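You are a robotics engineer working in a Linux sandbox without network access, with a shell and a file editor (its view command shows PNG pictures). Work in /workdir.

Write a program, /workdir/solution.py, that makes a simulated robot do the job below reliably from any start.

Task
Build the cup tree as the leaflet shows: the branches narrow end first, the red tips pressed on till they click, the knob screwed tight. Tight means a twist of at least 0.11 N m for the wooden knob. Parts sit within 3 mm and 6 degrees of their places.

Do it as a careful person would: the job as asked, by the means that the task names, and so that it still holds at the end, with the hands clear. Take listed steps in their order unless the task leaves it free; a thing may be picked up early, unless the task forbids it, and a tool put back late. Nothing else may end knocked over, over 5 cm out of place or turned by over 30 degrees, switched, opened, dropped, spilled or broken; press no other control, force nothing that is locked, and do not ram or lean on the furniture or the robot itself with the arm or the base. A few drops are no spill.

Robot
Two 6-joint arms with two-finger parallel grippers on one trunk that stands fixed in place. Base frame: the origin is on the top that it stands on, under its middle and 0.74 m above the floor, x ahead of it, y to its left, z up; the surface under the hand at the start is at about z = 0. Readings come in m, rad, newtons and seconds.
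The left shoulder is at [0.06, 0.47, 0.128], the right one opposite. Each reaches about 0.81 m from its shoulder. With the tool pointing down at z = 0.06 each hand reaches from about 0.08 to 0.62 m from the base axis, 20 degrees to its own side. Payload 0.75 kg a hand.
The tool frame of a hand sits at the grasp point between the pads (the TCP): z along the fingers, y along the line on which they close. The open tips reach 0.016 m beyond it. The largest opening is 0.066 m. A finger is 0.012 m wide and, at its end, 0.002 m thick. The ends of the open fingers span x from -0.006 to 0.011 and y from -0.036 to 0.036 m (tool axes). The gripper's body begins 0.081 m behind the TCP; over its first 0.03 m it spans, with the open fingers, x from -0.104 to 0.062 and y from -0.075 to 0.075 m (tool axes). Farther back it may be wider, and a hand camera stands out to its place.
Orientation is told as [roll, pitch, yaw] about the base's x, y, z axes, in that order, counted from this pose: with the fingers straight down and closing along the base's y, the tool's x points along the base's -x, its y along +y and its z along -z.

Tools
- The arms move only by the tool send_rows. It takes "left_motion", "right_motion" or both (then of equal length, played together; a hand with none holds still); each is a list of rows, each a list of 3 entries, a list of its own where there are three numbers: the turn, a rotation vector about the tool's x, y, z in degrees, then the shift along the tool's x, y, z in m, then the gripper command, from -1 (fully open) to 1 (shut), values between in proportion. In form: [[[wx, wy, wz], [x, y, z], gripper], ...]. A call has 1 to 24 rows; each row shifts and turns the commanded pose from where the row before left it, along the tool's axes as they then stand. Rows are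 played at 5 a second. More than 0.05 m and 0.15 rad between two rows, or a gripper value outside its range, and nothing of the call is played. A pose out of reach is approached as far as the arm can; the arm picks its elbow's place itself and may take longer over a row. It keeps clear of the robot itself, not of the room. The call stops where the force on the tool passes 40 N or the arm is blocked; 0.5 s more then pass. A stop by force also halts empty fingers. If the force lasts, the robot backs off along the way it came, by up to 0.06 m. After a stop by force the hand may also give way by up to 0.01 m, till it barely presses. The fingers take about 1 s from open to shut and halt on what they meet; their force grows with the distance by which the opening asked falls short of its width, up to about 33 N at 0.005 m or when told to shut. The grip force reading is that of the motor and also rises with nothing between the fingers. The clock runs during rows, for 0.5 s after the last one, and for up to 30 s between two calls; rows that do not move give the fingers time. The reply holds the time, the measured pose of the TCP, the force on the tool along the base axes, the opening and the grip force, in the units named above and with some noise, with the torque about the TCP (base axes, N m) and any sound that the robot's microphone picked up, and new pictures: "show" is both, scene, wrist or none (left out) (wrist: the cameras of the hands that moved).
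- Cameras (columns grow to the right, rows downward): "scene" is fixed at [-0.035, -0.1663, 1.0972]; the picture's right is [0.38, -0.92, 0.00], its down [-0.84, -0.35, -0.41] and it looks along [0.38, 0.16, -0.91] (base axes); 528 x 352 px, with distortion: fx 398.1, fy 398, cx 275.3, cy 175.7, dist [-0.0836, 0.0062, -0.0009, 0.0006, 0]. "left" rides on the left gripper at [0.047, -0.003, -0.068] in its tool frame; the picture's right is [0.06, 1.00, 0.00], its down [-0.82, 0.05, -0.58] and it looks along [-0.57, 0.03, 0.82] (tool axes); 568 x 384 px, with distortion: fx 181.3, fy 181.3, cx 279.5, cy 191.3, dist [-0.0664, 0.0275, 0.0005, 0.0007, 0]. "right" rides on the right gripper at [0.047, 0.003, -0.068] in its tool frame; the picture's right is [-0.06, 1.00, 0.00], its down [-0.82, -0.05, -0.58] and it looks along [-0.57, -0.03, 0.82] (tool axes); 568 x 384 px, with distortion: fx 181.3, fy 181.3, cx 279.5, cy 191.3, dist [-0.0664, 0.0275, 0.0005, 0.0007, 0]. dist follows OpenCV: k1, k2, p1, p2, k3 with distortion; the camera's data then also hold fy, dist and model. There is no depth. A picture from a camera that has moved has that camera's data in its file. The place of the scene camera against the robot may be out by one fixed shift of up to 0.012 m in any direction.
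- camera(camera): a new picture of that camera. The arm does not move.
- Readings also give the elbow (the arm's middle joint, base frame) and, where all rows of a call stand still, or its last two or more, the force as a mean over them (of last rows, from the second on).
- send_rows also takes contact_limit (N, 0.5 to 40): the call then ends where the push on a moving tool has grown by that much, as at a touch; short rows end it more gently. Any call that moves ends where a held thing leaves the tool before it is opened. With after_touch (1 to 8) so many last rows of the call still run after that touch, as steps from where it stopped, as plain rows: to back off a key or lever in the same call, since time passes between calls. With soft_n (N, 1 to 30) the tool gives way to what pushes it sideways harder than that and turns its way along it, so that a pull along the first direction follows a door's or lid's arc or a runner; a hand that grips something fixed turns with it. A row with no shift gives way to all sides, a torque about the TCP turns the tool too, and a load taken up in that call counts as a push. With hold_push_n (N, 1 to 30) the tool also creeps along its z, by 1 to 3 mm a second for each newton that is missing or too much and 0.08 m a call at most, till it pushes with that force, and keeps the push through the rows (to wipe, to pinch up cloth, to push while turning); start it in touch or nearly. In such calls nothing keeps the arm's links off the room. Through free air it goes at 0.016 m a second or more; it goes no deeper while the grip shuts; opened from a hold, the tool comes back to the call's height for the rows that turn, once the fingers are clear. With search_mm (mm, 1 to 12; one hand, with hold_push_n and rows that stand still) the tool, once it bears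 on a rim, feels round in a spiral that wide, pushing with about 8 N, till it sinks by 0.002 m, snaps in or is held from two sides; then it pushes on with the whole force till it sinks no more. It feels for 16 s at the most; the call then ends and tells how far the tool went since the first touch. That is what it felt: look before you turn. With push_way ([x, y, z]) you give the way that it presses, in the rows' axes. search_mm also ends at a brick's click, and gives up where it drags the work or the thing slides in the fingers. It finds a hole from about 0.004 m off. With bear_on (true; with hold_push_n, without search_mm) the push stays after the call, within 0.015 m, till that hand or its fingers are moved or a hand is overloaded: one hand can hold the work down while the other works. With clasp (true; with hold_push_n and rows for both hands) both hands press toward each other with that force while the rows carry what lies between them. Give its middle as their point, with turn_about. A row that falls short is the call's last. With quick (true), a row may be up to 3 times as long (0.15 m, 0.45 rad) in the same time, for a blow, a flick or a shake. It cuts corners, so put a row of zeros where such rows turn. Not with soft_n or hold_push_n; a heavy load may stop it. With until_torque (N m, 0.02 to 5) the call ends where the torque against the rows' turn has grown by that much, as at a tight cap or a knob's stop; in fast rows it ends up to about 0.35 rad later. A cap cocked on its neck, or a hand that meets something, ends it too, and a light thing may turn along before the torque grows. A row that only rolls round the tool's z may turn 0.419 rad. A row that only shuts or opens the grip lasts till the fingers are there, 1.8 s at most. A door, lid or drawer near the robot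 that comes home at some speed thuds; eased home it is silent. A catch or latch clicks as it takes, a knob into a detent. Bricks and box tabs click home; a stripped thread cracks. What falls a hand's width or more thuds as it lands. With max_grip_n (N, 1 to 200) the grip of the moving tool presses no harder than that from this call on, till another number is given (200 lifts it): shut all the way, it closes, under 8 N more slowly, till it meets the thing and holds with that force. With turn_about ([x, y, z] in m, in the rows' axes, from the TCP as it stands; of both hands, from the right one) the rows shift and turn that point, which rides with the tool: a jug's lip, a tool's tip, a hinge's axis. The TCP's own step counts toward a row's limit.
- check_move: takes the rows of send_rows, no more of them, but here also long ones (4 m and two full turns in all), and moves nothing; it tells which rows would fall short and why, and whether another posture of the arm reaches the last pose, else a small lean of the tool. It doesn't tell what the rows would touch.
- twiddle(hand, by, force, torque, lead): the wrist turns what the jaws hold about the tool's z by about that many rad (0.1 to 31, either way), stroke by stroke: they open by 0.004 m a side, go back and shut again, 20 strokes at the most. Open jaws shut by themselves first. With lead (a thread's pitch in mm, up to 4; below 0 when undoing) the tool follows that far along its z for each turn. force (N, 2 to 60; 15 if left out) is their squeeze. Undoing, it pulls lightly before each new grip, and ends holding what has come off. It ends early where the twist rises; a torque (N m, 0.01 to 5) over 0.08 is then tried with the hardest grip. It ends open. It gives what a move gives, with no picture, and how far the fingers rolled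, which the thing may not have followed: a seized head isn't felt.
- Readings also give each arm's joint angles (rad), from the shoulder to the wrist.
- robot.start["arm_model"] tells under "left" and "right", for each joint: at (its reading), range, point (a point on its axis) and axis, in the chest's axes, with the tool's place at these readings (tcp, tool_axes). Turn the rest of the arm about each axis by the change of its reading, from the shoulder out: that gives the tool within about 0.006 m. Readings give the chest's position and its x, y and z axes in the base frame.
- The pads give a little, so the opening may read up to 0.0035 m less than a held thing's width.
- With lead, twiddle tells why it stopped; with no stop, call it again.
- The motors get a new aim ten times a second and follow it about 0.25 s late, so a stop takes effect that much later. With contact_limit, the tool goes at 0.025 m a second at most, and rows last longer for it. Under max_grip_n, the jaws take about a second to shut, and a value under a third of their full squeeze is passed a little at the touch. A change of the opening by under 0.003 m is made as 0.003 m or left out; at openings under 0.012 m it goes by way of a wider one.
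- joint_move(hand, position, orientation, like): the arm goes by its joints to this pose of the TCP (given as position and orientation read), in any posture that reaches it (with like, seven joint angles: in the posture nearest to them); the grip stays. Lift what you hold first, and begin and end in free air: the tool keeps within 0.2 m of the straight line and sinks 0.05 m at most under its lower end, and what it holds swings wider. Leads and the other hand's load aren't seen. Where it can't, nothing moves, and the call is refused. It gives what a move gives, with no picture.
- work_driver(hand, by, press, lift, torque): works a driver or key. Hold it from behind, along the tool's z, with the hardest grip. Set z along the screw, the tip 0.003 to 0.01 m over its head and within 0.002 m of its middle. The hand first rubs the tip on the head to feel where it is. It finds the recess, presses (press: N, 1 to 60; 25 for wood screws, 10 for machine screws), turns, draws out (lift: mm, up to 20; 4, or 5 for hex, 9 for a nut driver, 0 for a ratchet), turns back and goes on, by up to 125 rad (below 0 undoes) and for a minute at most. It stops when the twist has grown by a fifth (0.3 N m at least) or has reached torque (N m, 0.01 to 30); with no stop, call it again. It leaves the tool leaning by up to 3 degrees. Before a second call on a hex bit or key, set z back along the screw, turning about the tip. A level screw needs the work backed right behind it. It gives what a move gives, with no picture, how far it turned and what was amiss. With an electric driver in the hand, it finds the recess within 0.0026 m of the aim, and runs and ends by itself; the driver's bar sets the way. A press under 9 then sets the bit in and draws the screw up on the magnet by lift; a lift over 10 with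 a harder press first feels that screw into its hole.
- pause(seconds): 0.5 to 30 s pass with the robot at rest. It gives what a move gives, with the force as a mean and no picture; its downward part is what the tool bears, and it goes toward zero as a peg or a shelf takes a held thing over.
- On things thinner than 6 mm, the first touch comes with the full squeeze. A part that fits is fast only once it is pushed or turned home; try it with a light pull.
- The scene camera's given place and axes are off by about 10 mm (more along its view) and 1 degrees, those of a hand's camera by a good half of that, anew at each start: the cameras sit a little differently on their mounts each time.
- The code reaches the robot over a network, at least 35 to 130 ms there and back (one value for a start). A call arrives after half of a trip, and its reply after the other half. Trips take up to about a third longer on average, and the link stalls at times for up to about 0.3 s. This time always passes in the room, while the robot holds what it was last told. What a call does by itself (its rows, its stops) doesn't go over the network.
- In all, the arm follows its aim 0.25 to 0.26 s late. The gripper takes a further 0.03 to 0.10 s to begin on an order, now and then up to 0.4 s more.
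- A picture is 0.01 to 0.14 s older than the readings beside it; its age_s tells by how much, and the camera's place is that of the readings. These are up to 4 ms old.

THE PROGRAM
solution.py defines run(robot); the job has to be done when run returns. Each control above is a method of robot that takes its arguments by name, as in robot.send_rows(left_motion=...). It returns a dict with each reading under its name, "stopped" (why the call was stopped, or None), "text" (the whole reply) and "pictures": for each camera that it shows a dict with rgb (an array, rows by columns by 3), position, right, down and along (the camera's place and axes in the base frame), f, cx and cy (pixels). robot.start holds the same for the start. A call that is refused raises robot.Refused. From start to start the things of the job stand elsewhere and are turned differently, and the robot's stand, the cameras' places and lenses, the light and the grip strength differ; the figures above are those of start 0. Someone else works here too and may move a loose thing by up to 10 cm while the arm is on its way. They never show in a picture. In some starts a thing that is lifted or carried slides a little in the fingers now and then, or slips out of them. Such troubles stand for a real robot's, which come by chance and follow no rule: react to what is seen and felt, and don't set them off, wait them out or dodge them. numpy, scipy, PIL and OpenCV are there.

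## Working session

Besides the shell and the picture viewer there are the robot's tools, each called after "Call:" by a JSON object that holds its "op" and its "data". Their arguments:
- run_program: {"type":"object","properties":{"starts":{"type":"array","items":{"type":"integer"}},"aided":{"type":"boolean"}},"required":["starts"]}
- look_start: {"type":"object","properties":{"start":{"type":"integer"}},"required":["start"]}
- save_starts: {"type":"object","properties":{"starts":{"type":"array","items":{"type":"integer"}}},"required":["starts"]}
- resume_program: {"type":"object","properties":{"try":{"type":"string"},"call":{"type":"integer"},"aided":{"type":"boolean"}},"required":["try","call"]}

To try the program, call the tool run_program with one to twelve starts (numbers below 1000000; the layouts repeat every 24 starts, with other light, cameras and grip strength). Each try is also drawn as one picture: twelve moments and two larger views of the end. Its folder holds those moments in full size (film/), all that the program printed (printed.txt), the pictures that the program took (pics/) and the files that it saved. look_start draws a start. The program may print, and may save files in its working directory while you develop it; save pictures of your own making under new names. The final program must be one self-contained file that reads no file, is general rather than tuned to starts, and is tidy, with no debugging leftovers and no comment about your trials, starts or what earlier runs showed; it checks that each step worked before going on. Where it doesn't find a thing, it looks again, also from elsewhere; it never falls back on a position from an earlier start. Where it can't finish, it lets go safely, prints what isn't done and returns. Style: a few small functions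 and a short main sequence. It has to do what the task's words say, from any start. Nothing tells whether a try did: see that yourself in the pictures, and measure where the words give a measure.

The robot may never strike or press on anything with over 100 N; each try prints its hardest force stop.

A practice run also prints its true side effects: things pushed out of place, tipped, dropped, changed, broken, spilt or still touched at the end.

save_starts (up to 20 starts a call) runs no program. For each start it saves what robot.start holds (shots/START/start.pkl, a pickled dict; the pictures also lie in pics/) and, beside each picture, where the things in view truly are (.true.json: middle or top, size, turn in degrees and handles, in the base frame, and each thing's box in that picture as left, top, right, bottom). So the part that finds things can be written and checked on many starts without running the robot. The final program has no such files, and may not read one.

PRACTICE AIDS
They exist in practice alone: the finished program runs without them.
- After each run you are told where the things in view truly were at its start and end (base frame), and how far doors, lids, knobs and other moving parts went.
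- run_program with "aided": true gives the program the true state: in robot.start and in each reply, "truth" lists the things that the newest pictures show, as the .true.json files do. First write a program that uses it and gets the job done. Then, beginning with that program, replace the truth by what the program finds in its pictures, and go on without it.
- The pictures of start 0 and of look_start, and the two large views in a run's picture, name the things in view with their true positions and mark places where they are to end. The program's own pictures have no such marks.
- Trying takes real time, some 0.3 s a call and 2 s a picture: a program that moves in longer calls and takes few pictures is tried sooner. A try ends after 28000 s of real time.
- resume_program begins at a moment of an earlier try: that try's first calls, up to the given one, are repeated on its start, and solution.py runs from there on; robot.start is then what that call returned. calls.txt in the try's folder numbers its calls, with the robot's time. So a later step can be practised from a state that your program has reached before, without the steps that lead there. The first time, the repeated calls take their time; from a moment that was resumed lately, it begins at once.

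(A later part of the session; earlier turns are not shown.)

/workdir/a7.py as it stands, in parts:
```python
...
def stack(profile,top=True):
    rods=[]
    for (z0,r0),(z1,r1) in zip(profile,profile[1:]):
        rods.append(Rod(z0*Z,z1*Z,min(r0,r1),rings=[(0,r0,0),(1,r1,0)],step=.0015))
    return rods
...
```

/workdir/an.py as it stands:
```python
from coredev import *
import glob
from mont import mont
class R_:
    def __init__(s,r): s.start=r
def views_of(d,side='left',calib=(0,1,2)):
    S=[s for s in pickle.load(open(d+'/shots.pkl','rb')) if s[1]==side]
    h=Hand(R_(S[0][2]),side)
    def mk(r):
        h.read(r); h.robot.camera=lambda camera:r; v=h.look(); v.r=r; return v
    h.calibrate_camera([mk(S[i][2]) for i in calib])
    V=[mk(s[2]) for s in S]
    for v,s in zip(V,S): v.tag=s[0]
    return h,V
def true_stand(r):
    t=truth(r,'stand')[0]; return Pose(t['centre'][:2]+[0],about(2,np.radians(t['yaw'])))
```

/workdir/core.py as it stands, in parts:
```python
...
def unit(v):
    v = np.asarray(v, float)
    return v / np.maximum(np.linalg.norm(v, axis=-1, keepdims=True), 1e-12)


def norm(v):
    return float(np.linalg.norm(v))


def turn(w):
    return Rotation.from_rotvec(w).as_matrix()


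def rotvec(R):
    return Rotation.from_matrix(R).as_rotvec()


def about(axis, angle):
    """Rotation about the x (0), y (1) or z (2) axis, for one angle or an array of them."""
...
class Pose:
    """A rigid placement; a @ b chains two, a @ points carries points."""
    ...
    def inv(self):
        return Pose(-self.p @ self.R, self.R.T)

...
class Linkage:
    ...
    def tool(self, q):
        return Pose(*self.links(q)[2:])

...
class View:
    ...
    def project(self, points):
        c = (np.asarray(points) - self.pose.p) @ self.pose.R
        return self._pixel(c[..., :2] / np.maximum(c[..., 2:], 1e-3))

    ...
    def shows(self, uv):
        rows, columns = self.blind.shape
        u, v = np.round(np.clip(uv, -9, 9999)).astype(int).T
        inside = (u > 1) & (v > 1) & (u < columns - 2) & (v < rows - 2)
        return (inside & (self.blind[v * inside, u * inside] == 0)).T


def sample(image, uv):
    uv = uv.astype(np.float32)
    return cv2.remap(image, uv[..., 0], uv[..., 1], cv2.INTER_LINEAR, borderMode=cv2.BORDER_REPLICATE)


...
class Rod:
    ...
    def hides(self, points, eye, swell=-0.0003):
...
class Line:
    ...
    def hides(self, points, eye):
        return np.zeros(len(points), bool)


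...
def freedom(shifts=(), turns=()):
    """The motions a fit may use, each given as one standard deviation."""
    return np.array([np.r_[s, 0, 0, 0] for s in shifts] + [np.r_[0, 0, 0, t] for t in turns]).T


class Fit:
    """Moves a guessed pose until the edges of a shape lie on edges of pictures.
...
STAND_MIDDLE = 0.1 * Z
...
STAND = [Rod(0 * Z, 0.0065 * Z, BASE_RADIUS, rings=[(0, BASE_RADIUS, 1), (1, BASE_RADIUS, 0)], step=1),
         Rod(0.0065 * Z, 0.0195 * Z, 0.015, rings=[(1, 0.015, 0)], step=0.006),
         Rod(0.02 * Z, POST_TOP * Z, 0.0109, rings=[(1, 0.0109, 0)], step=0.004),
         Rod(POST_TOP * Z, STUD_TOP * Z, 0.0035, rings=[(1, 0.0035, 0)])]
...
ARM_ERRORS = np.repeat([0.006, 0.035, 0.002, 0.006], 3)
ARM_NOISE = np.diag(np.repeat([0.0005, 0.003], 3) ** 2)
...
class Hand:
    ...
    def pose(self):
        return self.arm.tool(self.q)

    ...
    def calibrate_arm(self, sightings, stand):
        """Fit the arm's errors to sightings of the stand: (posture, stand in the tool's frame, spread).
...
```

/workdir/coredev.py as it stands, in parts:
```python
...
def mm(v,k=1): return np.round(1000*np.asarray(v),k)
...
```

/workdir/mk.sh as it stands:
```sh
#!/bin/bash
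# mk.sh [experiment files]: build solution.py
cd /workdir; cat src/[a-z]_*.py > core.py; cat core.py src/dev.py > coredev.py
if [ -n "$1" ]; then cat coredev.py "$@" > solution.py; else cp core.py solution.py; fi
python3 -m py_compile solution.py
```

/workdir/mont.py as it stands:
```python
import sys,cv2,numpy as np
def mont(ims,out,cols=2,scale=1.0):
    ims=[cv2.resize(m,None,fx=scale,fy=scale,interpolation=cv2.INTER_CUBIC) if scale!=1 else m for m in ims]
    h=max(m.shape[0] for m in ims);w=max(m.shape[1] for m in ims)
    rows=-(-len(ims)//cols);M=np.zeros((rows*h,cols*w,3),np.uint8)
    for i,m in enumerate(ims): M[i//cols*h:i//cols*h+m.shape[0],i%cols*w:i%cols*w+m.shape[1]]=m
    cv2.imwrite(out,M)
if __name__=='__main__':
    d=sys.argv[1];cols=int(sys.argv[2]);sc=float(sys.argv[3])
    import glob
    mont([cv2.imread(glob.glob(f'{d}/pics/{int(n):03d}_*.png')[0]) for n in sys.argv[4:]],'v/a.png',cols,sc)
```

Call:
{"op": "run_program", "data": {"starts": [3,10,13,14,15,16,18,19,22,23], "aided": true}}

```text
start 3: the program ran to its end; ended at 34 s after 24 calls; force stops 0; side effects: none; picture: runs/018_start3/film.png
truly, at the start (base frame, m): cup tree stand middle [0.257, 0.101, 0.106], turned 111.0 degrees; steel branch middle [0.224, 0.333, 0.051], turned -99.0 degrees; steel branch middle [0.27, 0.326, 0.051], turned -99.0 degrees; steel branch middle [0.315, 0.319, 0.051], turned -99.0 degrees; steel branch middle [0.361, 0.311, 0.051], turned -99.0 degrees; red tip cap middle [0.21, -0.062, 0.01], turned 137.0 degrees; red tip cap middle [0.332, 0.235, 0.01], turned 142.0 degrees; red tip cap middle [0.387, -0.054, 0.01], turned 108.0 degrees; red tip cap middle [0.387, 0.002, 0.01], turned 37.0 degrees; wooden knob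 middle [0.338, -0.152, 0.018], turned 10.0 degrees; white rack base middle [0.275, -0.55, 0.02], turned -90.0 degrees; long bright tube middle [0.272, -0.28, 0.022], turned -90.0 degrees; black side rail middle [0.33, -0.29, 0.017], turned 0.0 degrees; long bright tube middle [0.241, -0.28, 0.022], turned -90.0 degrees; teal locking strip middle [0.382, -0.315, 0.007], turned 0.0 degrees; wooden branch holder middle [0.293, 0.322, 0.012], turned -9.0 degrees
truly, at the end (base frame, m): cup tree stand middle [0.257, 0.101, 0.106], turned 111.0 degrees; steel branch middle [0.224, 0.333, 0.051], turned -99.0 degrees; steel branch middle [0.27, 0.326, 0.051], turned -99.0 degrees; steel branch middle [0.315, 0.319, 0.051], turned -99.0 degrees; steel branch middle [0.361, 0.311, 0.051], turned -99.0 degrees; red tip cap middle [0.21, -0.062, 0.01], turned 137.0 degrees; red tip cap middle [0.332, 0.235, 0.01], turned 142.0 degrees; red tip cap middle [0.387, -0.054, 0.01], turned 108.0 degrees; red tip cap middle [0.387, 0.002, 0.01], turned 37.0 degrees; wooden knob middle [0.338, -0.152, 0.018], turned 10.0 degrees; white rack base middle [0.275, -0.55, 0.02], turned -90.0 degrees; long bright tube middle [0.272, -0.28, 0.022], turned -90.0 degrees; black side rail middle [0.33, -0.29, 0.017], turned 0.0 degrees; wooden branch holder middle [0.293, 0.322, 0.012], turned -9.0 degrees; long bright tube middle [0.241, -0.28, 0.022], turned -90.0 degrees; teal locking strip middle [0.382, -0.315, 0.007], turned 0.0 degrees

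start 10: the program ran to its end; ended at 34 s after 24 calls; force stops 0; side effects: none; picture: runs/018_start10/film.png
truly, at the start (base frame, m): cup tree stand middle [0.336, 0.134, 0.106], turned -33.0 degrees; steel branch middle [0.156, 0.301, 0.051], turned -97.0 degrees; steel branch middle [0.202, 0.296, 0.051], turned -97.0 degrees; steel branch middle [0.248, 0.29, 0.051], turned -97.0 degrees; steel branch middle [0.293, 0.284, 0.051], turned -97.0 degrees; red tip cap middle [0.248, -0.047, 0.01], turned -33.0 degrees; red tip cap middle [0.213, -0.125, 0.01], turned -52.0 degrees; red tip cap middle [0.193, 0.02, 0.01], turned -29.0 degrees; red tip cap middle [0.288, -0.066, 0.01], turned -72.0 degrees; wooden knob middle [0.342, -0.074, 0.018], turned 142.0 degrees; wooden branch holder middle [0.225, 0.293, 0.012], turned -7.0 degrees; leaflet middle [0.582, 0.278, 0.133], turned -91.0 degrees; long bright tube middle [0.291, -0.28, 0.022], turned -90.0 degrees; long bright tube middle [0.26, -0.28, 0.022], turned -90.0 degrees; long bright tube middle [0.322, -0.28, 0.022], turned -90.0 degrees; long bright tube middle [0.229, -0.28, 0.022], turned -90.0 degrees
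truly, at the end (base frame, m): cup tree stand middle [0.336, 0.134, 0.106], turned -33.0 degrees; steel branch middle [0.156, 0.301, 0.051], turned -97.0 degrees; steel branch middle [0.202, 0.296, 0.051], turned -97.0 degrees; steel branch middle [0.248, 0.29, 0.051], turned -97.0 degrees; steel branch middle [0.293, 0.284, 0.051], turned -97.0 degrees; red tip cap middle [0.248, -0.047, 0.01], turned -33.0 degrees; red tip cap middle [0.213, -0.125, 0.01], turned -52.0 degrees; red tip cap middle [0.193, 0.02, 0.01], turned -29.0 degrees; red tip cap middle [0.288, -0.066, 0.01], turned -72.0 degrees; wooden knob middle [0.342, -0.074, 0.018], turned 142.0 degrees; wooden branch holder middle [0.225, 0.293, 0.012], turned -7.0 degrees; white rack base middle [0.325, -0.55, 0.02], turned -90.0 degrees; long bright tube middle [0.291, -0.28, 0.022], turned -90.0 degrees; long bright tube middle [0.322, -0.28, 0.022], turned -90.0 degrees; long bright tube middle [0.26, -0.28, 0.022], turned -90.0 degrees; long bright tube middle [0.229, -0.28, 0.022], turned -90.0 degrees

start 13: the program ran to its end; ended at 28 s after 23 calls; force stops 0; side effects: none; picture: runs/018_start13/film.png
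truly, at the start (base frame, m): cup tree stand middle [0.222, -0.022, 0.106], turned 159.0 degrees; steel branch middle [0.139, 0.199, 0.051], turned -96.0 degrees; steel branch middle [0.185, 0.195, 0.051], turned -96.0 degrees; steel branch middle [0.23, 0.191, 0.051], turned -96.0 degrees; steel branch middle [0.276, 0.186, 0.051], turned -96.0 degrees; red tip cap middle [0.224, 0.098, 0.01], turned 6.0 degrees; red tip cap middle [0.398, -0.147, 0.01], turned -80.0 degrees; red tip cap middle [0.449, 0.007, 0.01], turned 152.0 degrees; red tip cap middle [0.381, 0.046, 0.01], turned 90.0 degrees; wooden knob middle [0.396, 0.144, 0.018], turned -72.0 degrees; leaflet middle [0.561, 0.249, 0.133], turned -90.0 degrees; wooden branch holder middle [0.208, 0.193, 0.012], turned -6.0 degrees; long bright tube middle [0.272, -0.28, 0.022], turned -90.0 degrees; black side rail middle [0.33, -0.29, 0.017], turned 0.0 degrees; long bright tube middle [0.241, -0.28, 0.022], turned -90.0 degrees; long bright tube middle [0.21, -0.28, 0.022], turned -90.0 degrees
truly, at the end (base frame, m): cup tree stand middle [0.222, -0.022, 0.106], turned 159.0 degrees; steel branch middle [0.139, 0.199, 0.051], turned -96.0 degrees; steel branch middle [0.185, 0.195, 0.051], turned -96.0 degrees; steel branch middle [0.23, 0.191, 0.051], turned -96.0 degrees; steel branch middle [0.276, 0.186, 0.051], turned -96.0 degrees; red tip cap middle [0.224, 0.098, 0.01], turned 6.0 degrees; red tip cap middle [0.398, -0.147, 0.01], turned -80.0 degrees; red tip cap middle [0.381, 0.046, 0.01], turned 90.0 degrees; wooden knob middle [0.396, 0.144, 0.018], turned -72.0 degrees; white rack base middle [0.275, -0.55, 0.02], turned -90.0 degrees; long bright tube middle [0.272, -0.28, 0.022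], turned -90.0 degrees; black side rail middle [0.33, -0.29, 0.017], turned 0.0 degrees; wooden branch holder middle [0.208, 0.193, 0.012], turned -6.0 degrees; long bright tube middle [0.241, -0.28, 0.022], turned -90.0 degrees; teal locking strip middle [0.382, -0.315, 0.007], turned 0.0 degrees; long bright tube middle [0.21, -0.28, 0.022], turned -90.0 degrees

start 14: the program ran to its end; ended at 25 s after 23 calls; force stops 0; side effects: none; picture: runs/018_start14/film.png
truly, at the start (base frame, m): cup tree stand middle [0.367, 0.032, 0.106], turned -83.0 degrees; steel branch middle [0.272, 0.252, 0.051], turned -92.0 degrees; steel branch middle [0.318, 0.25, 0.051], turned -92.0 degrees; steel branch middle [0.364, 0.249, 0.051], turned -92.0 degrees; steel branch middle [0.41, 0.247, 0.051], turned -92.0 degrees; red tip cap middle [0.264, 0.071, 0.01], turned 105.0 degrees; red tip cap middle [0.211, 0.078, 0.01], turned 128.0 degrees; red tip cap middle [0.124, -0.069, 0.01], turned 7.0 degrees; red tip cap middle [0.374, -0.097, 0.01], turned -66.0 degrees; wooden knob middle [0.418, 0.165, 0.018], turned -123.0 degrees; wooden branch holder middle [0.341, 0.25, 0.012], turned -2.0 degrees; leaflet middle [0.614, 0.226, 0.133], turned -97.0 degrees; long bright tube middle [0.291, -0.28, 0.022], turned -90.0 degrees; long bright tube middle [0.26, -0.28, 0.022], turned -90.0 degrees; long bright tube middle [0.322, -0.28, 0.022], turned -90.0 degrees; long bright tube middle [0.229, -0.28, 0.022], turned -90.0 degrees
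truly, at the end (base frame, m): cup tree stand middle [0.367, 0.032, 0.106], turned -83.0 degrees; steel branch middle [0.272, 0.252, 0.051], turned -92.0 degrees; steel branch middle [0.318, 0.25, 0.051], turned -92.0 degrees; steel branch middle [0.364, 0.249, 0.051], turned -92.0 degrees; steel branch middle [0.41, 0.247, 0.051], turned -92.0 degrees; red tip cap middle [0.264, 0.071, 0.01], turned 105.0 degrees; red tip cap middle [0.211, 0.078, 0.01], turned 128.0 degrees; red tip cap middle [0.124, -0.069, 0.01], turned 7.0 degrees; red tip cap middle [0.374, -0.097, 0.01], turned -66.0 degrees; wooden knob middle [0.418, 0.165, 0.018], turned -123.0 degrees; white rack base middle [0.325, -0.55, 0.02], turned -90.0 degrees; long bright tube middle [0.291, -0.28, 0.022], turned -90.0 degrees; long bright tube middle [0.322, -0.28, 0.022], turned -90.0 degrees; long bright tube middle [0.26, -0.28, 0.022], turned -90.0 degrees; long bright tube middle [0.229, -0.28, 0.022], turned -90.0 degrees; black side rail middle [0.38, -0.29, 0.017], turned 0.0 degrees

start 15: the program ran to its end; ended at 32 s after 24 calls; force stops 0; side effects: none; picture: runs/018_start15/film.png
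truly, at the start (base frame, m): cup tree stand middle [0.237, 0.073, 0.106], turned 56.0 degrees; steel branch middle [0.231, 0.325, 0.051], turned -108.0 degrees; steel branch middle [0.274, 0.311, 0.051], turned -108.0 degrees; steel branch middle [0.318, 0.297, 0.051], turned -108.0 degrees; steel branch middle [0.362, 0.284, 0.051], turned -108.0 degrees; red tip cap middle [0.075, -0.008, 0.01], turned 111.0 degrees; red tip cap middle [0.341, -0.083, 0.01], turned 98.0 degrees; red tip cap middle [0.154, -0.127, 0.01], turned -45.0 degrees; red tip cap middle [0.361, -0.001, 0.01], turned 91.0 degrees; wooden knob middle [0.39, -0.124, 0.018], turned 171.0 degrees; wooden branch holder middle [0.296, 0.304, 0.012], turned -18.0 degrees; white rack base middle [0.325, -0.55, 0.02], turned -90.0 degrees; long bright tube middle [0.291, -0.28, 0.022], turned -90.0 degrees; long bright tube middle [0.322, -0.28, 0.022], turned -90.0 degrees; long bright tube middle [0.26, -0.28, 0.022], turned -90.0 degrees; long bright tube middle [0.229, -0.28, 0.022], turned -90.0 degrees
truly, at the end (base frame, m): cup tree stand middle [0.237, 0.073, 0.106], turned 56.0 degrees; steel branch middle [0.231, 0.325, 0.051], turned -108.0 degrees; steel branch middle [0.274, 0.311, 0.051], turned -108.0 degrees; steel branch middle [0.318, 0.297, 0.051], turned -108.0 degrees; steel branch middle [0.362, 0.284, 0.051], turned -108.0 degrees; red tip cap middle [0.075, -0.008, 0.01], turned 111.0 degrees; red tip cap middle [0.341, -0.083, 0.01], turned 98.0 degrees; red tip cap middle [0.154, -0.127, 0.01], turned -45.0 degrees; red tip cap middle [0.361, -0.001, 0.01], turned 91.0 degrees; wooden knob middle [0.39, -0.124, 0.018], turned 171.0 degrees; white rack base middle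 [0.325, -0.55, 0.02], turned -90.0 degrees; long bright tube middle [0.291, -0.28, 0.022], turned -90.0 degrees; long bright tube middle [0.322, -0.28, 0.022], turned -90.0 degrees; long bright tube middle [0.26, -0.28, 0.022], turned -90.0 degrees; long bright tube middle [0.229, -0.28, 0.022], turned -90.0 degrees; black side rail middle [0.38, -0.29, 0.017], turned 0.0 degrees

start 16: the program ran to its end; ended at 37 s after 24 calls; force stops 0; side effects: none; picture: runs/018_start16/film.png
truly, at the start (base frame, m): cup tree stand middle [0.222, 0.275, 0.106], turned -81.0 degrees; steel branch middle [0.261, 0.417, 0.051], turned -98.0 degrees; steel branch middle [0.306, 0.41, 0.051], turned -98.0 degrees; steel branch middle [0.352, 0.404, 0.051], turned -98.0 degrees; steel branch middle [0.397, 0.398, 0.051], turned -98.0 degrees; red tip cap middle [0.265, 0.076, 0.01], turned 37.0 degrees; red tip cap middle [0.268, 0.119, 0.01], turned 23.0 degrees; red tip cap middle [0.343, 0.185, 0.01], turned -40.0 degrees; red tip cap middle [0.461, 0.035, 0.01], turned -40.0 degrees; wooden knob middle [0.393, 0.153, 0.018], turned -85.0 degrees; wooden branch holder middle [0.329, 0.407, 0.012], turned -8.0 degrees; leaflet middle [0.602, 0.379, 0.133], turned -98.0 degrees; white rack base middle [0.325, -0.45, 0.02], turned -90.0 degrees; leaflet middle [0.629, -0.45, 0.133], turned -90.0 degrees; black side rail middle [0.38, -0.71, 0.017], turned 0.0 degrees; wooden tube cradle middle [0.26, -0.72, 0.011], turned -90.0 degrees
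truly, at the end (base frame, m): cup tree stand middle [0.222, 0.275, 0.106], turned -81.0 degrees; steel branch middle [0.261, 0.417, 0.051], turned -98.0 degrees; steel branch middle [0.306, 0.41, 0.051], turned -98.0 degrees; steel branch middle [0.352, 0.404, 0.051], turned -98.0 degrees; steel branch middle [0.397, 0.398, 0.051], turned -98.0 degrees; red tip cap middle [0.265, 0.076, 0.01], turned 37.0 degrees; red tip cap middle [0.268, 0.119, 0.01], turned 23.0 degrees; red tip cap middle [0.343, 0.185, 0.01], turned -40.0 degrees; red tip cap middle [0.461, 0.035, 0.01], turned -40.0 degrees; wooden knob middle [0.393, 0.153, 0.018], turned -85.0 degrees; wooden branch holder middle [0.329, 0.407, 0.012], turned -8.0 degrees; white rack base middle [0.325, -0.45, 0.02], turned -90.0 degrees; leaflet middle [0.629, -0.45, 0.133], turned -90.0 degrees; black side rail middle [0.38, -0.71, 0.017], turned 0.0 degrees; wooden tube cradle middle [0.26, -0.72, 0.011], turned -90.0 degrees; long bright tube middle [0.291, -0.18, 0.022], turned -90.0 degrees

start 18: the program ran to its end; ended at 32 s after 24 calls; force stops 0; side effects: none; picture: runs/018_start18/film.png
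truly, at the start (base frame, m): cup tree stand middle [0.396, 0.23, 0.106], turned -88.0 degrees; steel branch middle [0.258, 0.374, 0.051], turned -88.0 degrees; steel branch middle [0.304, 0.376, 0.051], turned -88.0 degrees; steel branch middle [0.35, 0.378, 0.051], turned -88.0 degrees; steel branch middle [0.396, 0.38, 0.051], turned -88.0 degrees; red tip cap middle [0.23, 0.136, 0.01], turned 81.0 degrees; red tip cap middle [0.322, -0.05, 0.01], turned -140.0 degrees; red tip cap middle [0.221, 0.212, 0.01], turned -94.0 degrees; red tip cap middle [0.438, 0.062, 0.01], turned -89.0 degrees; wooden knob middle [0.391, 0.108, 0.018], turned -10.0 degrees; wooden branch holder middle [0.327, 0.377, 0.012], turned 2.0 degrees; white rack base middle [0.325, -0.5, 0.02], turned -90.0 degrees; long bright tube middle [0.291, -0.23, 0.022], turned -90.0 degrees; long bright tube middle [0.322, -0.23, 0.022], turned -90.0 degrees; long bright tube middle [0.26, -0.23, 0.022], turned -90.0 degrees; long bright tube middle [0.229, -0.23, 0.022], turned -90.0 degrees
truly, at the end (base frame, m): cup tree stand middle [0.396, 0.23, 0.106], turned -88.0 degrees; steel branch middle [0.258, 0.374, 0.051], turned -88.0 degrees; steel branch middle [0.304, 0.376, 0.051], turned -88.0 degrees; steel branch middle [0.35, 0.378, 0.051], turned -88.0 degrees; steel branch middle [0.396, 0.38, 0.051], turned -88.0 degrees; red tip cap middle [0.23, 0.136, 0.01], turned 81.0 degrees; red tip cap middle [0.322, -0.05, 0.01], turned -140.0 degrees; red tip cap middle [0.221, 0.212, 0.01], turned -94.0 degrees; red tip cap middle [0.438, 0.062, 0.01], turned -89.0 degrees; wooden knob middle [0.391, 0.108, 0.018], turned -10.0 degrees; wooden branch holder middle [0.327, 0.377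, 0.012], turned 2.0 degrees; white rack base middle [0.325, -0.5, 0.02], turned -90.0 degrees; long bright tube middle [0.291, -0.23, 0.022], turned -90.0 degrees; long bright tube middle [0.322, -0.23, 0.022], turned -90.0 degrees; long bright tube middle [0.26, -0.23, 0.022], turned -90.0 degrees; long bright tube middle [0.229, -0.23, 0.022], turned -90.0 degrees

start 19: the program ran to its end; ended at 34 s after 24 calls; force stops 0; side effects: none; picture: runs/018_start19/film.png
truly, at the start (base frame, m): cup tree stand middle [0.249, 0.205, 0.106], turned 86.0 degrees; steel branch middle [0.184, 0.346, 0.051], turned -72.0 degrees; steel branch middle [0.228, 0.36, 0.051], turned -72.0 degrees; steel branch middle [0.272, 0.374, 0.051], turned -72.0 degrees; steel branch middle [0.316, 0.388, 0.051], turned -72.0 degrees; red tip cap middle [0.451, 0.092, 0.01], turned 166.0 degrees; red tip cap middle [0.203, 0.1, 0.01], turned 170.0 degrees; red tip cap middle [0.384, 0.201, 0.01], turned -152.0 degrees; red tip cap middle [0.298, -0.071, 0.01], turned 9.0 degrees; wooden knob middle [0.369, 0.102, 0.018], turned 21.0 degrees; white rack base middle [0.325, -0.5, 0.02], turned -90.0 degrees; wooden branch holder middle [0.25, 0.367, 0.012], turned 18.0 degrees; long bright tube middle [0.291, -0.23, 0.022], turned -90.0 degrees; long bright tube middle [0.322, -0.23, 0.022], turned -90.0 degrees; long bright tube middle [0.26, -0.23, 0.022], turned -90.0 degrees; long bright tube middle [0.229, -0.23, 0.022], turned -90.0 degrees
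truly, at the end (base frame, m): cup tree stand middle [0.249, 0.205, 0.106], turned 86.0 degrees; steel branch middle [0.184, 0.346, 0.051], turned -72.0 degrees; steel branch middle [0.228, 0.36, 0.051], turned -72.0 degrees; steel branch middle [0.272, 0.374, 0.051], turned -72.0 degrees; steel branch middle [0.316, 0.388, 0.051], turned -72.0 degrees; red tip cap middle [0.451, 0.092, 0.01], turned 166.0 degrees; red tip cap middle [0.203, 0.1, 0.01], turned 170.0 degrees; red tip cap middle [0.384, 0.201, 0.01], turned -152.0 degrees; red tip cap middle [0.298, -0.071, 0.01], turned 9.0 degrees; wooden knob middle [0.369, 0.102, 0.018], turned 21.0 degrees; white rack base middle [0.325, -0.5, 0.02], turned -90.0 degrees; long bright tube middle [0.291, -0.23, 0.022], turned -90.0 degrees; long bright tube middle [0.322, -0.23, 0.022], turned -90.0 degrees; long bright tube middle [0.26, -0.23, 0.022], turned -90.0 degrees; wooden branch holder middle [0.25, 0.367, 0.012], turned 18.0 degrees; long bright tube middle [0.229, -0.23, 0.022], turned -90.0 degrees

start 22: the program ran to its end; ended at 36 s after 24 calls; force stops 0; side effects: none; picture: runs/018_start22/film.png
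truly, at the start (base frame, m): cup tree stand middle [0.331, 0.221, 0.106], turned -4.0 degrees; steel branch middle [0.201, 0.381, 0.051], turned -76.0 degrees; steel branch middle [0.245, 0.392, 0.051], turned -76.0 degrees; steel branch middle [0.29, 0.404, 0.051], turned -76.0 degrees; steel branch middle [0.335, 0.415, 0.051], turned -76.0 degrees; red tip cap middle [0.176, 0.013, 0.01], turned -33.0 degrees; red tip cap middle [0.216, 0.182, 0.01], turned -27.0 degrees; red tip cap middle [0.463, 0.257, 0.01], turned 35.0 degrees; red tip cap middle [0.408, 0.041, 0.01], turned 159.0 degrees; wooden knob middle [0.333, 0.084, 0.018], turned -150.0 degrees; wooden branch holder middle [0.268, 0.398, 0.012], turned 14.0 degrees; white rack base middle [0.325, -0.45, 0.02], turned -90.0 degrees; leaflet middle [0.594, 0.186, 0.133], turned -92.0 degrees; black side rail middle [0.38, -0.71, 0.017], turned 0.0 degrees; leaflet middle [0.629, -0.45, 0.133], turned -90.0 degrees; wooden tube cradle middle [0.26, -0.72, 0.011], turned -90.0 degrees
truly, at the end (base frame, m): cup tree stand middle [0.331, 0.221, 0.106], turned -4.0 degrees; steel branch middle [0.201, 0.381, 0.051], turned -76.0 degrees; steel branch middle [0.245, 0.392, 0.051], turned -76.0 degrees; steel branch middle [0.29, 0.404, 0.051], turned -76.0 degrees; steel branch middle [0.335, 0.415, 0.051], turned -76.0 degrees; red tip cap middle [0.176, 0.013, 0.01], turned -33.0 degrees; red tip cap middle [0.216, 0.182, 0.01], turned -27.0 degrees; red tip cap middle [0.463, 0.257, 0.01], turned 35.0 degrees; red tip cap middle [0.408, 0.041, 0.01], turned 159.0 degrees; wooden knob middle [0.333, 0.084, 0.018], turned -150.0 degrees; white rack base middle [0.325, -0.45, 0.02], turned -90.0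 degrees; wooden branch holder middle [0.268, 0.398, 0.012], turned 14.0 degrees; leaflet middle [0.594, 0.186, 0.133], turned -92.0 degrees; black side rail middle [0.38, -0.71, 0.017], turned 0.0 degrees; leaflet middle [0.629, -0.45, 0.133], turned -90.0 degrees; wooden tube cradle middle [0.26, -0.72, 0.011], turned -90.0 degrees

start 23: the program ran to its end; ended at 35 s after 24 calls; force stops 0; side effects: none; picture: runs/018_start23/film.png
truly, at the start (base frame, m): cup tree stand middle [0.163, 0.059, 0.106], turned -13.0 degrees; steel branch middle [0.247, 0.254, 0.051], turned -103.0 degrees; steel branch middle [0.292, 0.244, 0.051], turned -103.0 degrees; steel branch middle [0.337, 0.234, 0.051], turned -103.0 degrees; steel branch middle [0.382, 0.224, 0.051], turned -103.0 degrees; red tip cap middle [0.496, 0.077, 0.01], turned 52.0 degrees; red tip cap middle [0.191, 0.231, 0.01], turned -27.0 degrees; red tip cap middle [0.306, -0.141, 0.01], turned -124.0 degrees; red tip cap middle [0.405, 0.046, 0.01], turned -98.0 degrees; wooden knob middle [0.344, -0.035, 0.018], turned 31.0 degrees; white rack base middle [0.325, -0.55, 0.02], turned -90.0 degrees; long bright tube middle [0.291, -0.28, 0.022], turned -90.0 degrees; long bright tube middle [0.322, -0.28, 0.022], turned -90.0 degrees; long bright tube middle [0.26, -0.28, 0.022], turned -90.0 degrees; long bright tube middle [0.229, -0.28, 0.022], turned -90.0 degrees; black side rail middle [0.38, -0.29, 0.017], turned 0.0 degrees
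truly, at the end (base frame, m): cup tree stand middle [0.163, 0.059, 0.106], turned -13.0 degrees; steel branch middle [0.247, 0.254, 0.051], turned -103.0 degrees; steel branch middle [0.292, 0.244, 0.051], turned -103.0 degrees; steel branch middle [0.337, 0.234, 0.051], turned -103.0 degrees; steel branch middle [0.382, 0.224, 0.051], turned -103.0 degrees; red tip cap middle [0.496, 0.077, 0.01], turned 52.0 degrees; red tip cap middle [0.191, 0.231, 0.01], turned -27.0 degrees; red tip cap middle [0.306, -0.141, 0.01], turned -124.0 degrees; red tip cap middle [0.405, 0.046, 0.01], turned -98.0 degrees; wooden knob middle [0.344, -0.035, 0.018], turned 31.0 degrees; white rack base middle [0.325, -0.55, 0.02], turned -90.0 degrees; long bright tube middle [0.291, -0.28, 0.022], turned -90.0 degrees; long bright tube middle [0.322, -0.28, 0.022], turned -90.0 degrees; long bright tube middle [0.26, -0.28, 0.022], turned -90.0 degrees; long bright tube middle [0.229, -0.28, 0.022], turned -90.0 degrees; black side rail middle [0.38, -0.29, 0.017], turned 0.0 degrees
```

```bash
cd /workdir && cat > src/d_find.py <<'E'


# ------------------------------------------------------------ finding things

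class Chart:
    """A square patch of the table, as the pictures show it from above."""

    def __init__(self, middle, half, cell):
        steps = np.arange(-half, half + cell / 2, cell)
        self.cell = cell
        self.points = np.stack(np.meshgrid(middle[0] + steps, middle[1] + steps, [0.0]), -1)[:, :, 0]

    def lay(self, view, height, image, blockers=()):
        """An image that belongs to this view laid on the plane at this height, and where it covers it."""
        points = (self.points + height * Z).reshape(-1, 3)
        uv = view.project(points)
        seen = view.shows(uv) & (unit(view.pose.p - points)[:, 2] > 0.35)
        for thing in blockers:
            seen[seen] = ~thing.hides(points[seen], view.pose.p, swell=0.004)
        shape = self.points.shape[:2]
        return sample(image, uv.reshape(*shape, 2)), seen.reshape(shape)

    def share(self, views, height, measure, blockers=()):
        """The mean over the views of a measure of the colour, and in how many views each place shows."""
        laid = [self.lay(view, height, measure(tint(view)).astype(np.float32), blockers) for view in views]
        count = sum(seen for _, seen in laid)
        return sum(value * seen for value, seen in laid) / np.maximum(count, 1), count

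    def kernel(self, reach):
        """Offsets, as complex numbers, of the cells within this reach."""
        steps = self.cell * np.arange(-int(reach / self.cell) - 1, int(reach / self.cell) + 2)
        return steps + 1j * steps[:, None]

    def peaks(self, score, least, apart, most=8):
        """Cells (row, column) with the highest scores, each some way from the others."""
        score, found = score.copy(), []
        while len(found) < most and score.max() > least:
            found.append(np.unravel_index(np.argmax(score), score.shape))
            score[np.linalg.norm(self.points - self.points[found[-1]], axis=2) < apart] = least
        return found


def spread_over(image, kernel):
    """The mean of an image under a kernel's weights, at each of its cells."""
    return cv2.filter2D(image.astype(np.float32), -1, (kernel / abs(kernel).sum()).astype(np.float32), borderType=cv2.BORDER_CONSTANT)


def tint(view):
    """Log colours against those of the table, which takes out the light's colour and strength."""
    colours = np.log(view.rgb + 4)
    table, seen = WORK_AREA.lay(view, 0, colours)
    return colours - np.median(table[seen] if seen.any() else colours[view.blind == 0], 0)


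WORK_AREA = Chart((0.25, 0.15), 0.3, 0.005)
E
cat > a12.py <<'E'
from an import *
def load(d):
    h,V=views_of(d,calib=(0,3,7)); T={}
    for v in V:
        for t in v.r['truth']: T[t['name']+str(t['centre'])]=t
    return h,V,list(T.values())
def cal(h,V,T):
    t=[t for t in T if 'stand' in t['name']][0]; stand=Pose(t['centre'][:2]+[0],about(2,np.radians(t['yaw']))); S=[];ms=[]
    for v in V[5:]:
        f=Fit([(v,STAND,())],stand,stand@STAND_MIDDLE,freedom(0.012*np.eye(3),0.04*np.eye(3)),search=(30,12,5))
        f=Fit([(v,STAND,())],f.pose,f.pose@STAND_MIDDLE,freedom(0.004*np.eye(3),0.02*np.eye(3)),search=(5,)); ms.append(f.match)
        if f.match>.45: S.append((v.q,v.tool.inv@f.pose,f.spread))
    st=h.calibrate_arm(S,stand); print('tour',np.round(ms,2),mm(h.arm.offsets,0),mm(st.p-stand.p))
    for v in V: v.tool=h.arm.tool(v.q); v.pose=v.tool@h.camera
if __name__=='__main__':
    D={}
    for d in sorted(glob.glob('runs/018*')):
        h,V,T=load(d); raw=[v.pose for v in V]; cal(h,V,T)
        for v,r in zip(V,raw): v.raw=r; del v.r
        h.robot=None; h.reply=None; D[d]=(h,V,T)
    pickle.dump(D,open('v/D.pkl','wb'))
E
./mk.sh; time python3 a12.py
cat > a13.py <<'E'
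from an import *
D=pickle.load(open('v/D.pkl','rb')); ims=[]
for d,(h,V,T) in D.items():
    C=Chart((.33,0),.5,.003)
    L=[C.lay(v,.015,tint(v)) for v in V]; A=np.array([np.where(s[...,None],a,np.nan) for a,s in L])
    import warnings; warnings.simplefilter('ignore')
    M=np.nan_to_num(np.nanmedian(A,0)); ims.append(np.clip(np.exp(M)*90,0,255).astype(np.uint8)[:,40:-30,::-1])
    o=[]
    for n,z in (('red tip',.012),('wooden knob',.03),('branch holder',.024),('orange',.014),('cradle',.01),('stand',.006),('leaflet',0)):
        t=[t for t in T if n in t['name']]
        if t:
            p=np.array(t[0]['centre'])+({'stand':.04,'leaflet':-.085}.get(n,0))*X; p[2]=z if n!='leaflet' else .03
            a=[sample(tint(v),v.project(p)[None,None])[0,0] for v in V if v.shows(v.project(p)[None])[0]]
            if a: a=np.median(a,0); o.append(f'{n[-5:]} {a[1]:.1f} {a[0]-a[1]:.2f} {a[1]-a[2]:.2f}')
    print(d[-7:],' | '.join(o))
mont(ims,'v/a.png',5)
E
time python3 a13.py
```

```text
tour [0.67 0.72 0.75 0.73 0.8  0.74] [  0.  -2.  -0.   0. -39.  33.] [ 7.7 -1.4  0. ]
tour [0.67 0.71 0.67 0.63 0.63 0.7 ] [  0.   0.   6. -48. -39.  14.] [14.6  5.8  0. ]
tour [0.74 0.76 0.79 0.76 0.77 0.69] [-0.  0.  0. 21. 14. -3.] [-4.2 -3.8  0. ]
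tour [0.64 0.67 0.66 0.59 0.61 0.64] [-0.  2. -6. 17. -7. 53.] [ 1.7 -2.1  0. ]
tour [0.77 0.73 0.67 0.67 0.74 0.79] [  0.   4.  -5. -64.  12.  18.] [2.4 6.3 0. ]
tour [0.77 0.7  0.67 0.67 0.75 0.75] [ -0.   4.  -3. -13.  28. -19.] [-4.3  2.2  0. ]
tour [0.62 0.61 0.62 0.71 0.61 0.64] [  0.  -0.  -4. -50.  35.   2.] [-0.8  4.3  0. ]
tour [0.78 0.74 0.71 0.72 0.74 0.78] [-0. -2. -3. 42. 24.  4.] [-8.6 -5.   0. ]
tour [0.79 0.78 0.8  0.73 0.72 0.74] [ -0.   3.  -5. -38.   8.  -6.] [4.7 1.8 0. ]
tour [0.68 0.68 0.68 0.77 0.72 0.72] [  0.   3.   2. -10.  -7.  35.] [2.8 1.2 0. ]
start10 d tip -0.2 0.49 -0.03 |  knob 0.2 0.30 0.25 | older 0.1 0.25 0.27 | stand -0.9 -0.01 -0.10 | aflet -0.8 0.02 -0.10
start13 d tip -0.0 0.06 -0.01 |  knob 0.2 0.25 0.30 | older 0.2 0.23 0.29 | stand -0.9 0.01 -0.12 | aflet -0.0 0.05 -0.07
start14 d tip -1.1 1.07 0.00 |  knob -0.1 0.34 0.37 | older 0.2 0.22 0.27 | stand -0.9 0.02 -0.09 | aflet -0.8 0.03 -0.12
start15 d tip -0.8 0.90 -0.04 |  knob 0.0 0.35 0.31 | older 0.2 0.26 0.30 | stand -0.9 0.03 -0.10 | aflet -1.0 0.05 -0.10
start16 d tip 0.0 0.40 -0.06 |  knob 0.2 0.30 0.27 | older -0.1 0.22 0.28 | radle -0.8 0.10 0.06 | stand -0.7 -0.01 -0.15 | aflet -0.7 0.08 -0.09
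start18 d tip -0.9 1.08 -0.01 |  knob 0.0 0.31 0.30 | older 0.1 0.23 0.28 | stand -0.8 0.01 -0.10 | aflet -0.8 0.04 -0.09
start19 d tip -0.2 0.40 -0.02 |  knob 0.2 0.31 0.32 | older 0.1 0.26 0.28 | stand -0.7 -0.00 -0.10 | aflet -0.7 0.02 -0.12
start22 d tip -1.4 1.03 0.09 |  knob -0.1 0.29 0.25 | older 0.1 0.26 0.27 | radle -0.7 0.22 0.19 | stand -0.8 0.01 -0.11 | aflet -0.4 0.02 -0.10
start23 d tip -0.2 0.14 -0.00 |  knob 0.3 0.25 0.19 | older 0.1 0.26 0.33 | stand -0.7 0.04 -0.08
_start3 d tip -0.3 0.85 -0.05 |  knob 0.2 0.30 0.29 | older 0.0 0.26 0.30 | stand -1.0 0.04 -0.11 | aflet -0.7 0.03 -0.11
real	0m11.711s
user	0m21.504s
sys	0m0.694s

real	0m4.384s
user	0m6.529s
sys	0m0.276s
```

View /workdir/v/a.png

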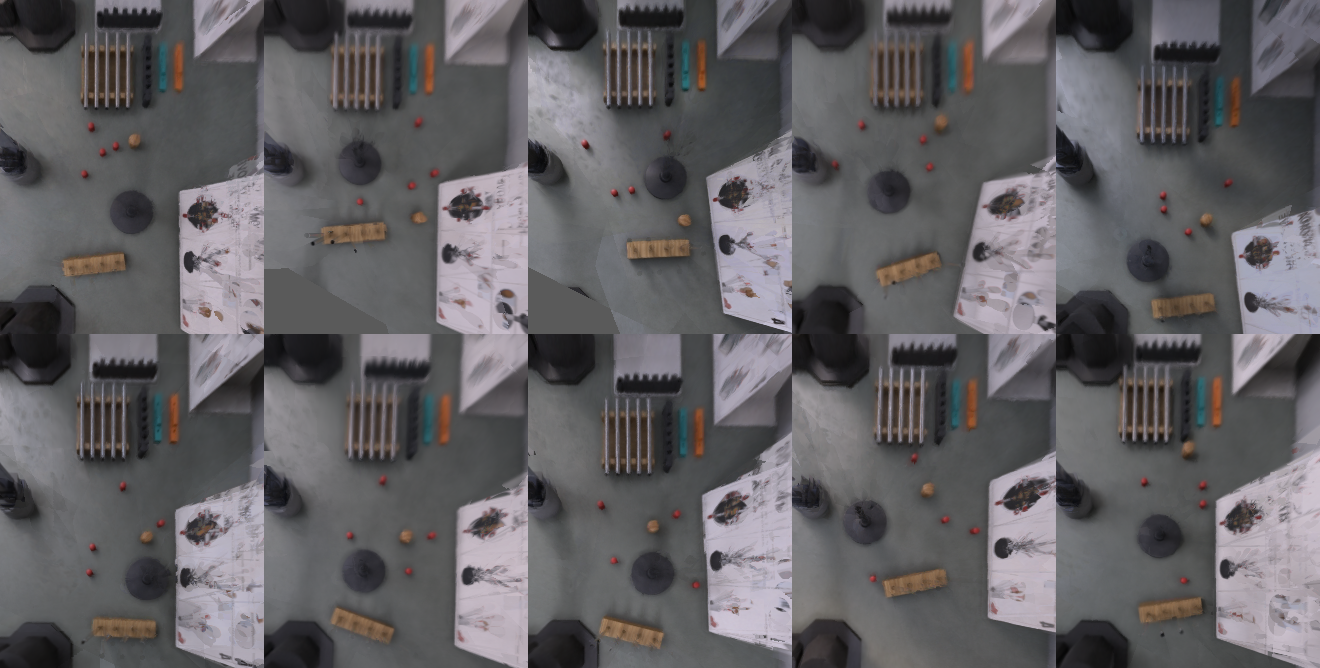

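```bash
cd /workdir && cat > a14.py <<'E'
from an import *
D=pickle.load(open('v/D.pkl','rb'))
for d,(h,V,T) in D.items():
    t=[t for t in T if 'stand' in t['name']][0]; stand=Pose(t['centre'][:2]+[0],about(2,np.radians(t['yaw']))); S=[]
    for v in V:
        f=Fit([(v,STAND,())],stand,stand@STAND_MIDDLE,freedom(0.01*np.eye(3),0.02*np.eye(3)),search=(15,5))
        f=Fit([(v,STAND,())],f.pose,f.pose@STAND_MIDDLE,freedom(0.004*np.eye(3),0.02*np.eye(3)),search=(5,))
        if f.match>.55 and f.count>100: S.append((v.q,v.tool.inv@f.pose,f.spread))
    def solve(prior,free):
        def errors(x):
            e=x[:12]*prior; h.arm.offsets,h.arm.bias=e[:6],Pose(e[6:9],turn(e[9:]))
            up=Pose(stand.p+free*np.r_[x[12:14],0],stand.R@about(2,.02*x[14])); rows=[x]
            for q,seen,spread in S:
                found=h.arm.tool(q)@seen; miss=np.r_[found@STAND_MIDDLE-up@STAND_MIDDLE,rotvec(found.R@up.R.T)]
                rows.append(np.linalg.solve(np.linalg.cholesky(spread+ARM_NOISE),miss))
            return np.concatenate(rows)
        r=least_squares(errors,np.zeros(15),loss='soft_l1',f_scale=2); res=errors(r.x)
        print('  ',free,len(S),'chi',round((res[15:]**2).mean(),2),mm(h.arm.offsets,0),mm(h.arm.bias.p),mm(rotvec(h.arm.bias.R),0),mm(free*r.x[12:14]), 'tcp err',mm(h.arm.tool(np.array([.8,0,1.7,0,1.4,0])).p-h.motors.tool(np.array([.8,0,1.7,0,1.4,0])).p))
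    print(d)
    solve(ARM_ERRORS,.03); solve(np.repeat([.03,.04,.002,.006],3),.0006); solve(np.repeat([.03,.04,.002,.006],3),.03)
E
python3 a14.py
```

```text
runs/018_start10
   0.03 11 chi 3.01 [  0.  -3.   0.   1. -38.  23.] [-1.7  1.  -0.6] [ 5.  1. -1.] [ 7.  -1.2] tcp err [ 6.7 -6.   2.4]
   0.0006 11 chi 3.19 [ 13.  -5.   1.   2. -36.  23.] [-1.5  1.  -0.3] [ 5.  1. -0.] [ 1.7 -3.7] tcp err [ 2.7 -8.5  2.3]
   0.03 11 chi 3.01 [  2.  -4.   1.   1. -38.  24.] [-1.8  1.  -0.5] [ 5.  1. -1.] [ 6.3 -1.8] tcp err [ 6.1 -6.5  2.4]
runs/018_start13
   0.03 10 chi 1.84 [  1.   0.   4. -46. -38.  15.] [-2.1 -1.1 -1. ] [-5.  5. -0.] [12.4  5.3] tcp err [11.4 -1.   0.3]
   0.0006 10 chi 1.84 [ 27.  -0.   6. -45. -40.  15.] [-2.3 -1.  -1.1] [-5.  5. -0.] [-0.1  0.5] tcp err [ 4.7 -7.9  0.2]
   0.03 10 chi 1.83 [  7.  -1.   7. -46. -40.  15.] [-2.1 -1.  -1.2] [-5.  5. -0.] [9.5 4.3] tcp err [ 9.6 -2.3  0.3]
runs/018_start14
   0.03 11 chi 1.42 [-0. -0. -2. 20. 17. -6.] [-2.7  0.9 -1. ] [3. 7. 0.] [-4.5 -2.4] tcp err [-2.4 -1.7  1.5]
   0.0006 11 chi 1.42 [-10.   0.  -2.  20.  17.  -6.] [-2.7  0.9 -1. ] [3. 7. 0.] [-0.2  0.2] tcp err [0.3 0.5 1.5]
   0.03 11 chi 1.42 [-2.  0. -2. 20. 18. -6.] [-2.7  0.9 -1. ] [3. 7. 0.] [-3.6 -1.8] tcp err [-1.8 -1.2  1.5]
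runs/018_start15
   0.03 11 chi 2.06 [-2.  4. -5. 16. -9. 41.] [-1.9  0.1 -4. ] [ 0. -2. -1.] [ 2.5 -1.7] tcp err [ 1.8 -5.2  4.2]
   0.0006 11 chi 2.15 [ 3.  4. -5. 16. -8. 41.] [-1.8  0.  -4. ] [-0. -2. -1.] [ 0.5 -1.8] tcp err [ 0.4 -6.1  4.2]
   0.03 11 chi 2.06 [-15.   5.  -7.  16.  -8.  41.] [-1.8  0.1 -3.8] [ 0. -2. -1.] [7.8 0.6] tcp err [ 5.5 -1.9  4.2]
runs/018_start16
   0.03 7 chi 0.93 [  1.   3.  -5. -63.  12.  18.] [-1.   0.1 -0.2] [ 2. -1. -1.] [2.1 5.7] tcp err [8.7 8.2 1.1]
   0.0006 7 chi 0.98 [ 22.   9. -17. -63.  16.  18.] [-1.2  0.1  1.6] [ 2. -1. -0.] [-0.8  1.3] tcp err [5.2 1.3 0.4]
   0.03 7 chi 0.89 [ 12.   5. -10. -63.  14.  18.] [-1.1  0.   0.6] [ 2. -1. -0.] [0.2 3.6] tcp err [6.5 4.7 0.9]
runs/018_start18
   0.03 10 chi 2.52 [ -1.   3.  -2. -13.  27. -20.] [-1.9 -0.2 -1.5] [-1.  3.  1.] [-3.8  2.5] tcp err [-0.2  3.9  0.8]
   0.0006 10 chi 2.59 [  1.   4.  -3. -13.  26. -19.] [-1.9 -0.3 -1.5] [-1.  3.  0.] [-3.5  1.2] tcp err [-0.3  2.8  0.9]
   0.03 10 chi 2.52 [ -8.   3.  -3. -13.  27. -20.] [-1.8 -0.2 -1.4] [-0.  3.  0.] [-2.2  4.7] tcp err [1.6 5.5 0.9]
runs/018_start19
   0.03 9 chi 1.28 [  1.  -2.  -2. -50.  33. -13.] [-0.6 -0.3 -1.3] [0. 3. 0.] [-1.4  4.1] tcp err [ 2.7 10.4  2.6]
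   0.0006 9 chi 1.36 [  3.   1.  -7. -50.  35. -12.] [-0.6 -0.4 -0.7] [1. 2. 0.] [-1.1  3. ] tcp err [3.  9.2 2.4]
   0.03 9 chi 1.28 [  7.  -1.  -3. -50.  34. -13.] [-0.6 -0.3 -1.2] [0. 3. 0.] [-3.   2.9] tcp err [1.1 8.7 2.6]
runs/018_start22
   0.03 10 chi 1.33 [-1. -4. -1. 42. 24. -4.] [-1.5  0.   0.7] [3. 3. 0.] [-8.9 -4.4] tcp err [-8.  -3.2  1.3]
   0.0006 10 chi 1.42 [-25.  -2.  -4.  42.  24.  -4.] [-1.6 -0.   0.8] [3. 3. 0.] [-2.3  1.3] tcp err [-1.3  2.1  1.3]
   0.03 10 chi 1.32 [-8. -5. -1. 42. 24. -4.] [-1.5  0.   0.7] [3. 3. 0.] [-7.3 -2.6] tcp err [-6.3 -1.5  1.3]
runs/018_start23
   0.03 9 chi 2.02 [  0.   2.  -6. -37.  10. -20.] [-2.   0.4 -0.5] [2. 5. 1.] [3.8 1.8] tcp err [6.5 4.  1.7]
   0.0006 9 chi 2.0 [ 10.   4. -10. -37.  11. -20.] [-1.9  0.4 -0.2] [2. 5. 0.] [-0.1  0.3] tcp err [4.3 1.  1.8]
   0.03 9 chi 2.0 [  4.   4.  -9. -37.  11. -20.] [-1.9  0.4 -0.2] [2. 5. 0.] [2.4 1.3] tcp err [5.7 2.8 1.8]
runs/018_start3
   0.03 10 chi 1.87 [-0.  1.  2. -9. -7. 28.] [-1.3 -0.6 -2. ] [-6.  2. -1.] [2.6 1. ] tcp err [ 2.5 -0.7  1.1]
   0.0006 10 chi 1.86 [ 6.  0.  3. -9. -8. 28.] [-1.4 -0.6 -2.1] [-6.  2. -1.] [ 0.1 -0.1] tcp err [ 0.7 -2.2  1.1]
   0.03 10 chi 1.86 [-4.  1.  3. -9. -8. 28.] [-1.4 -0.6 -2.1] [-6.  2. -1.] [3.7 1.7] tcp err [3.3 0.2 1.1]
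```

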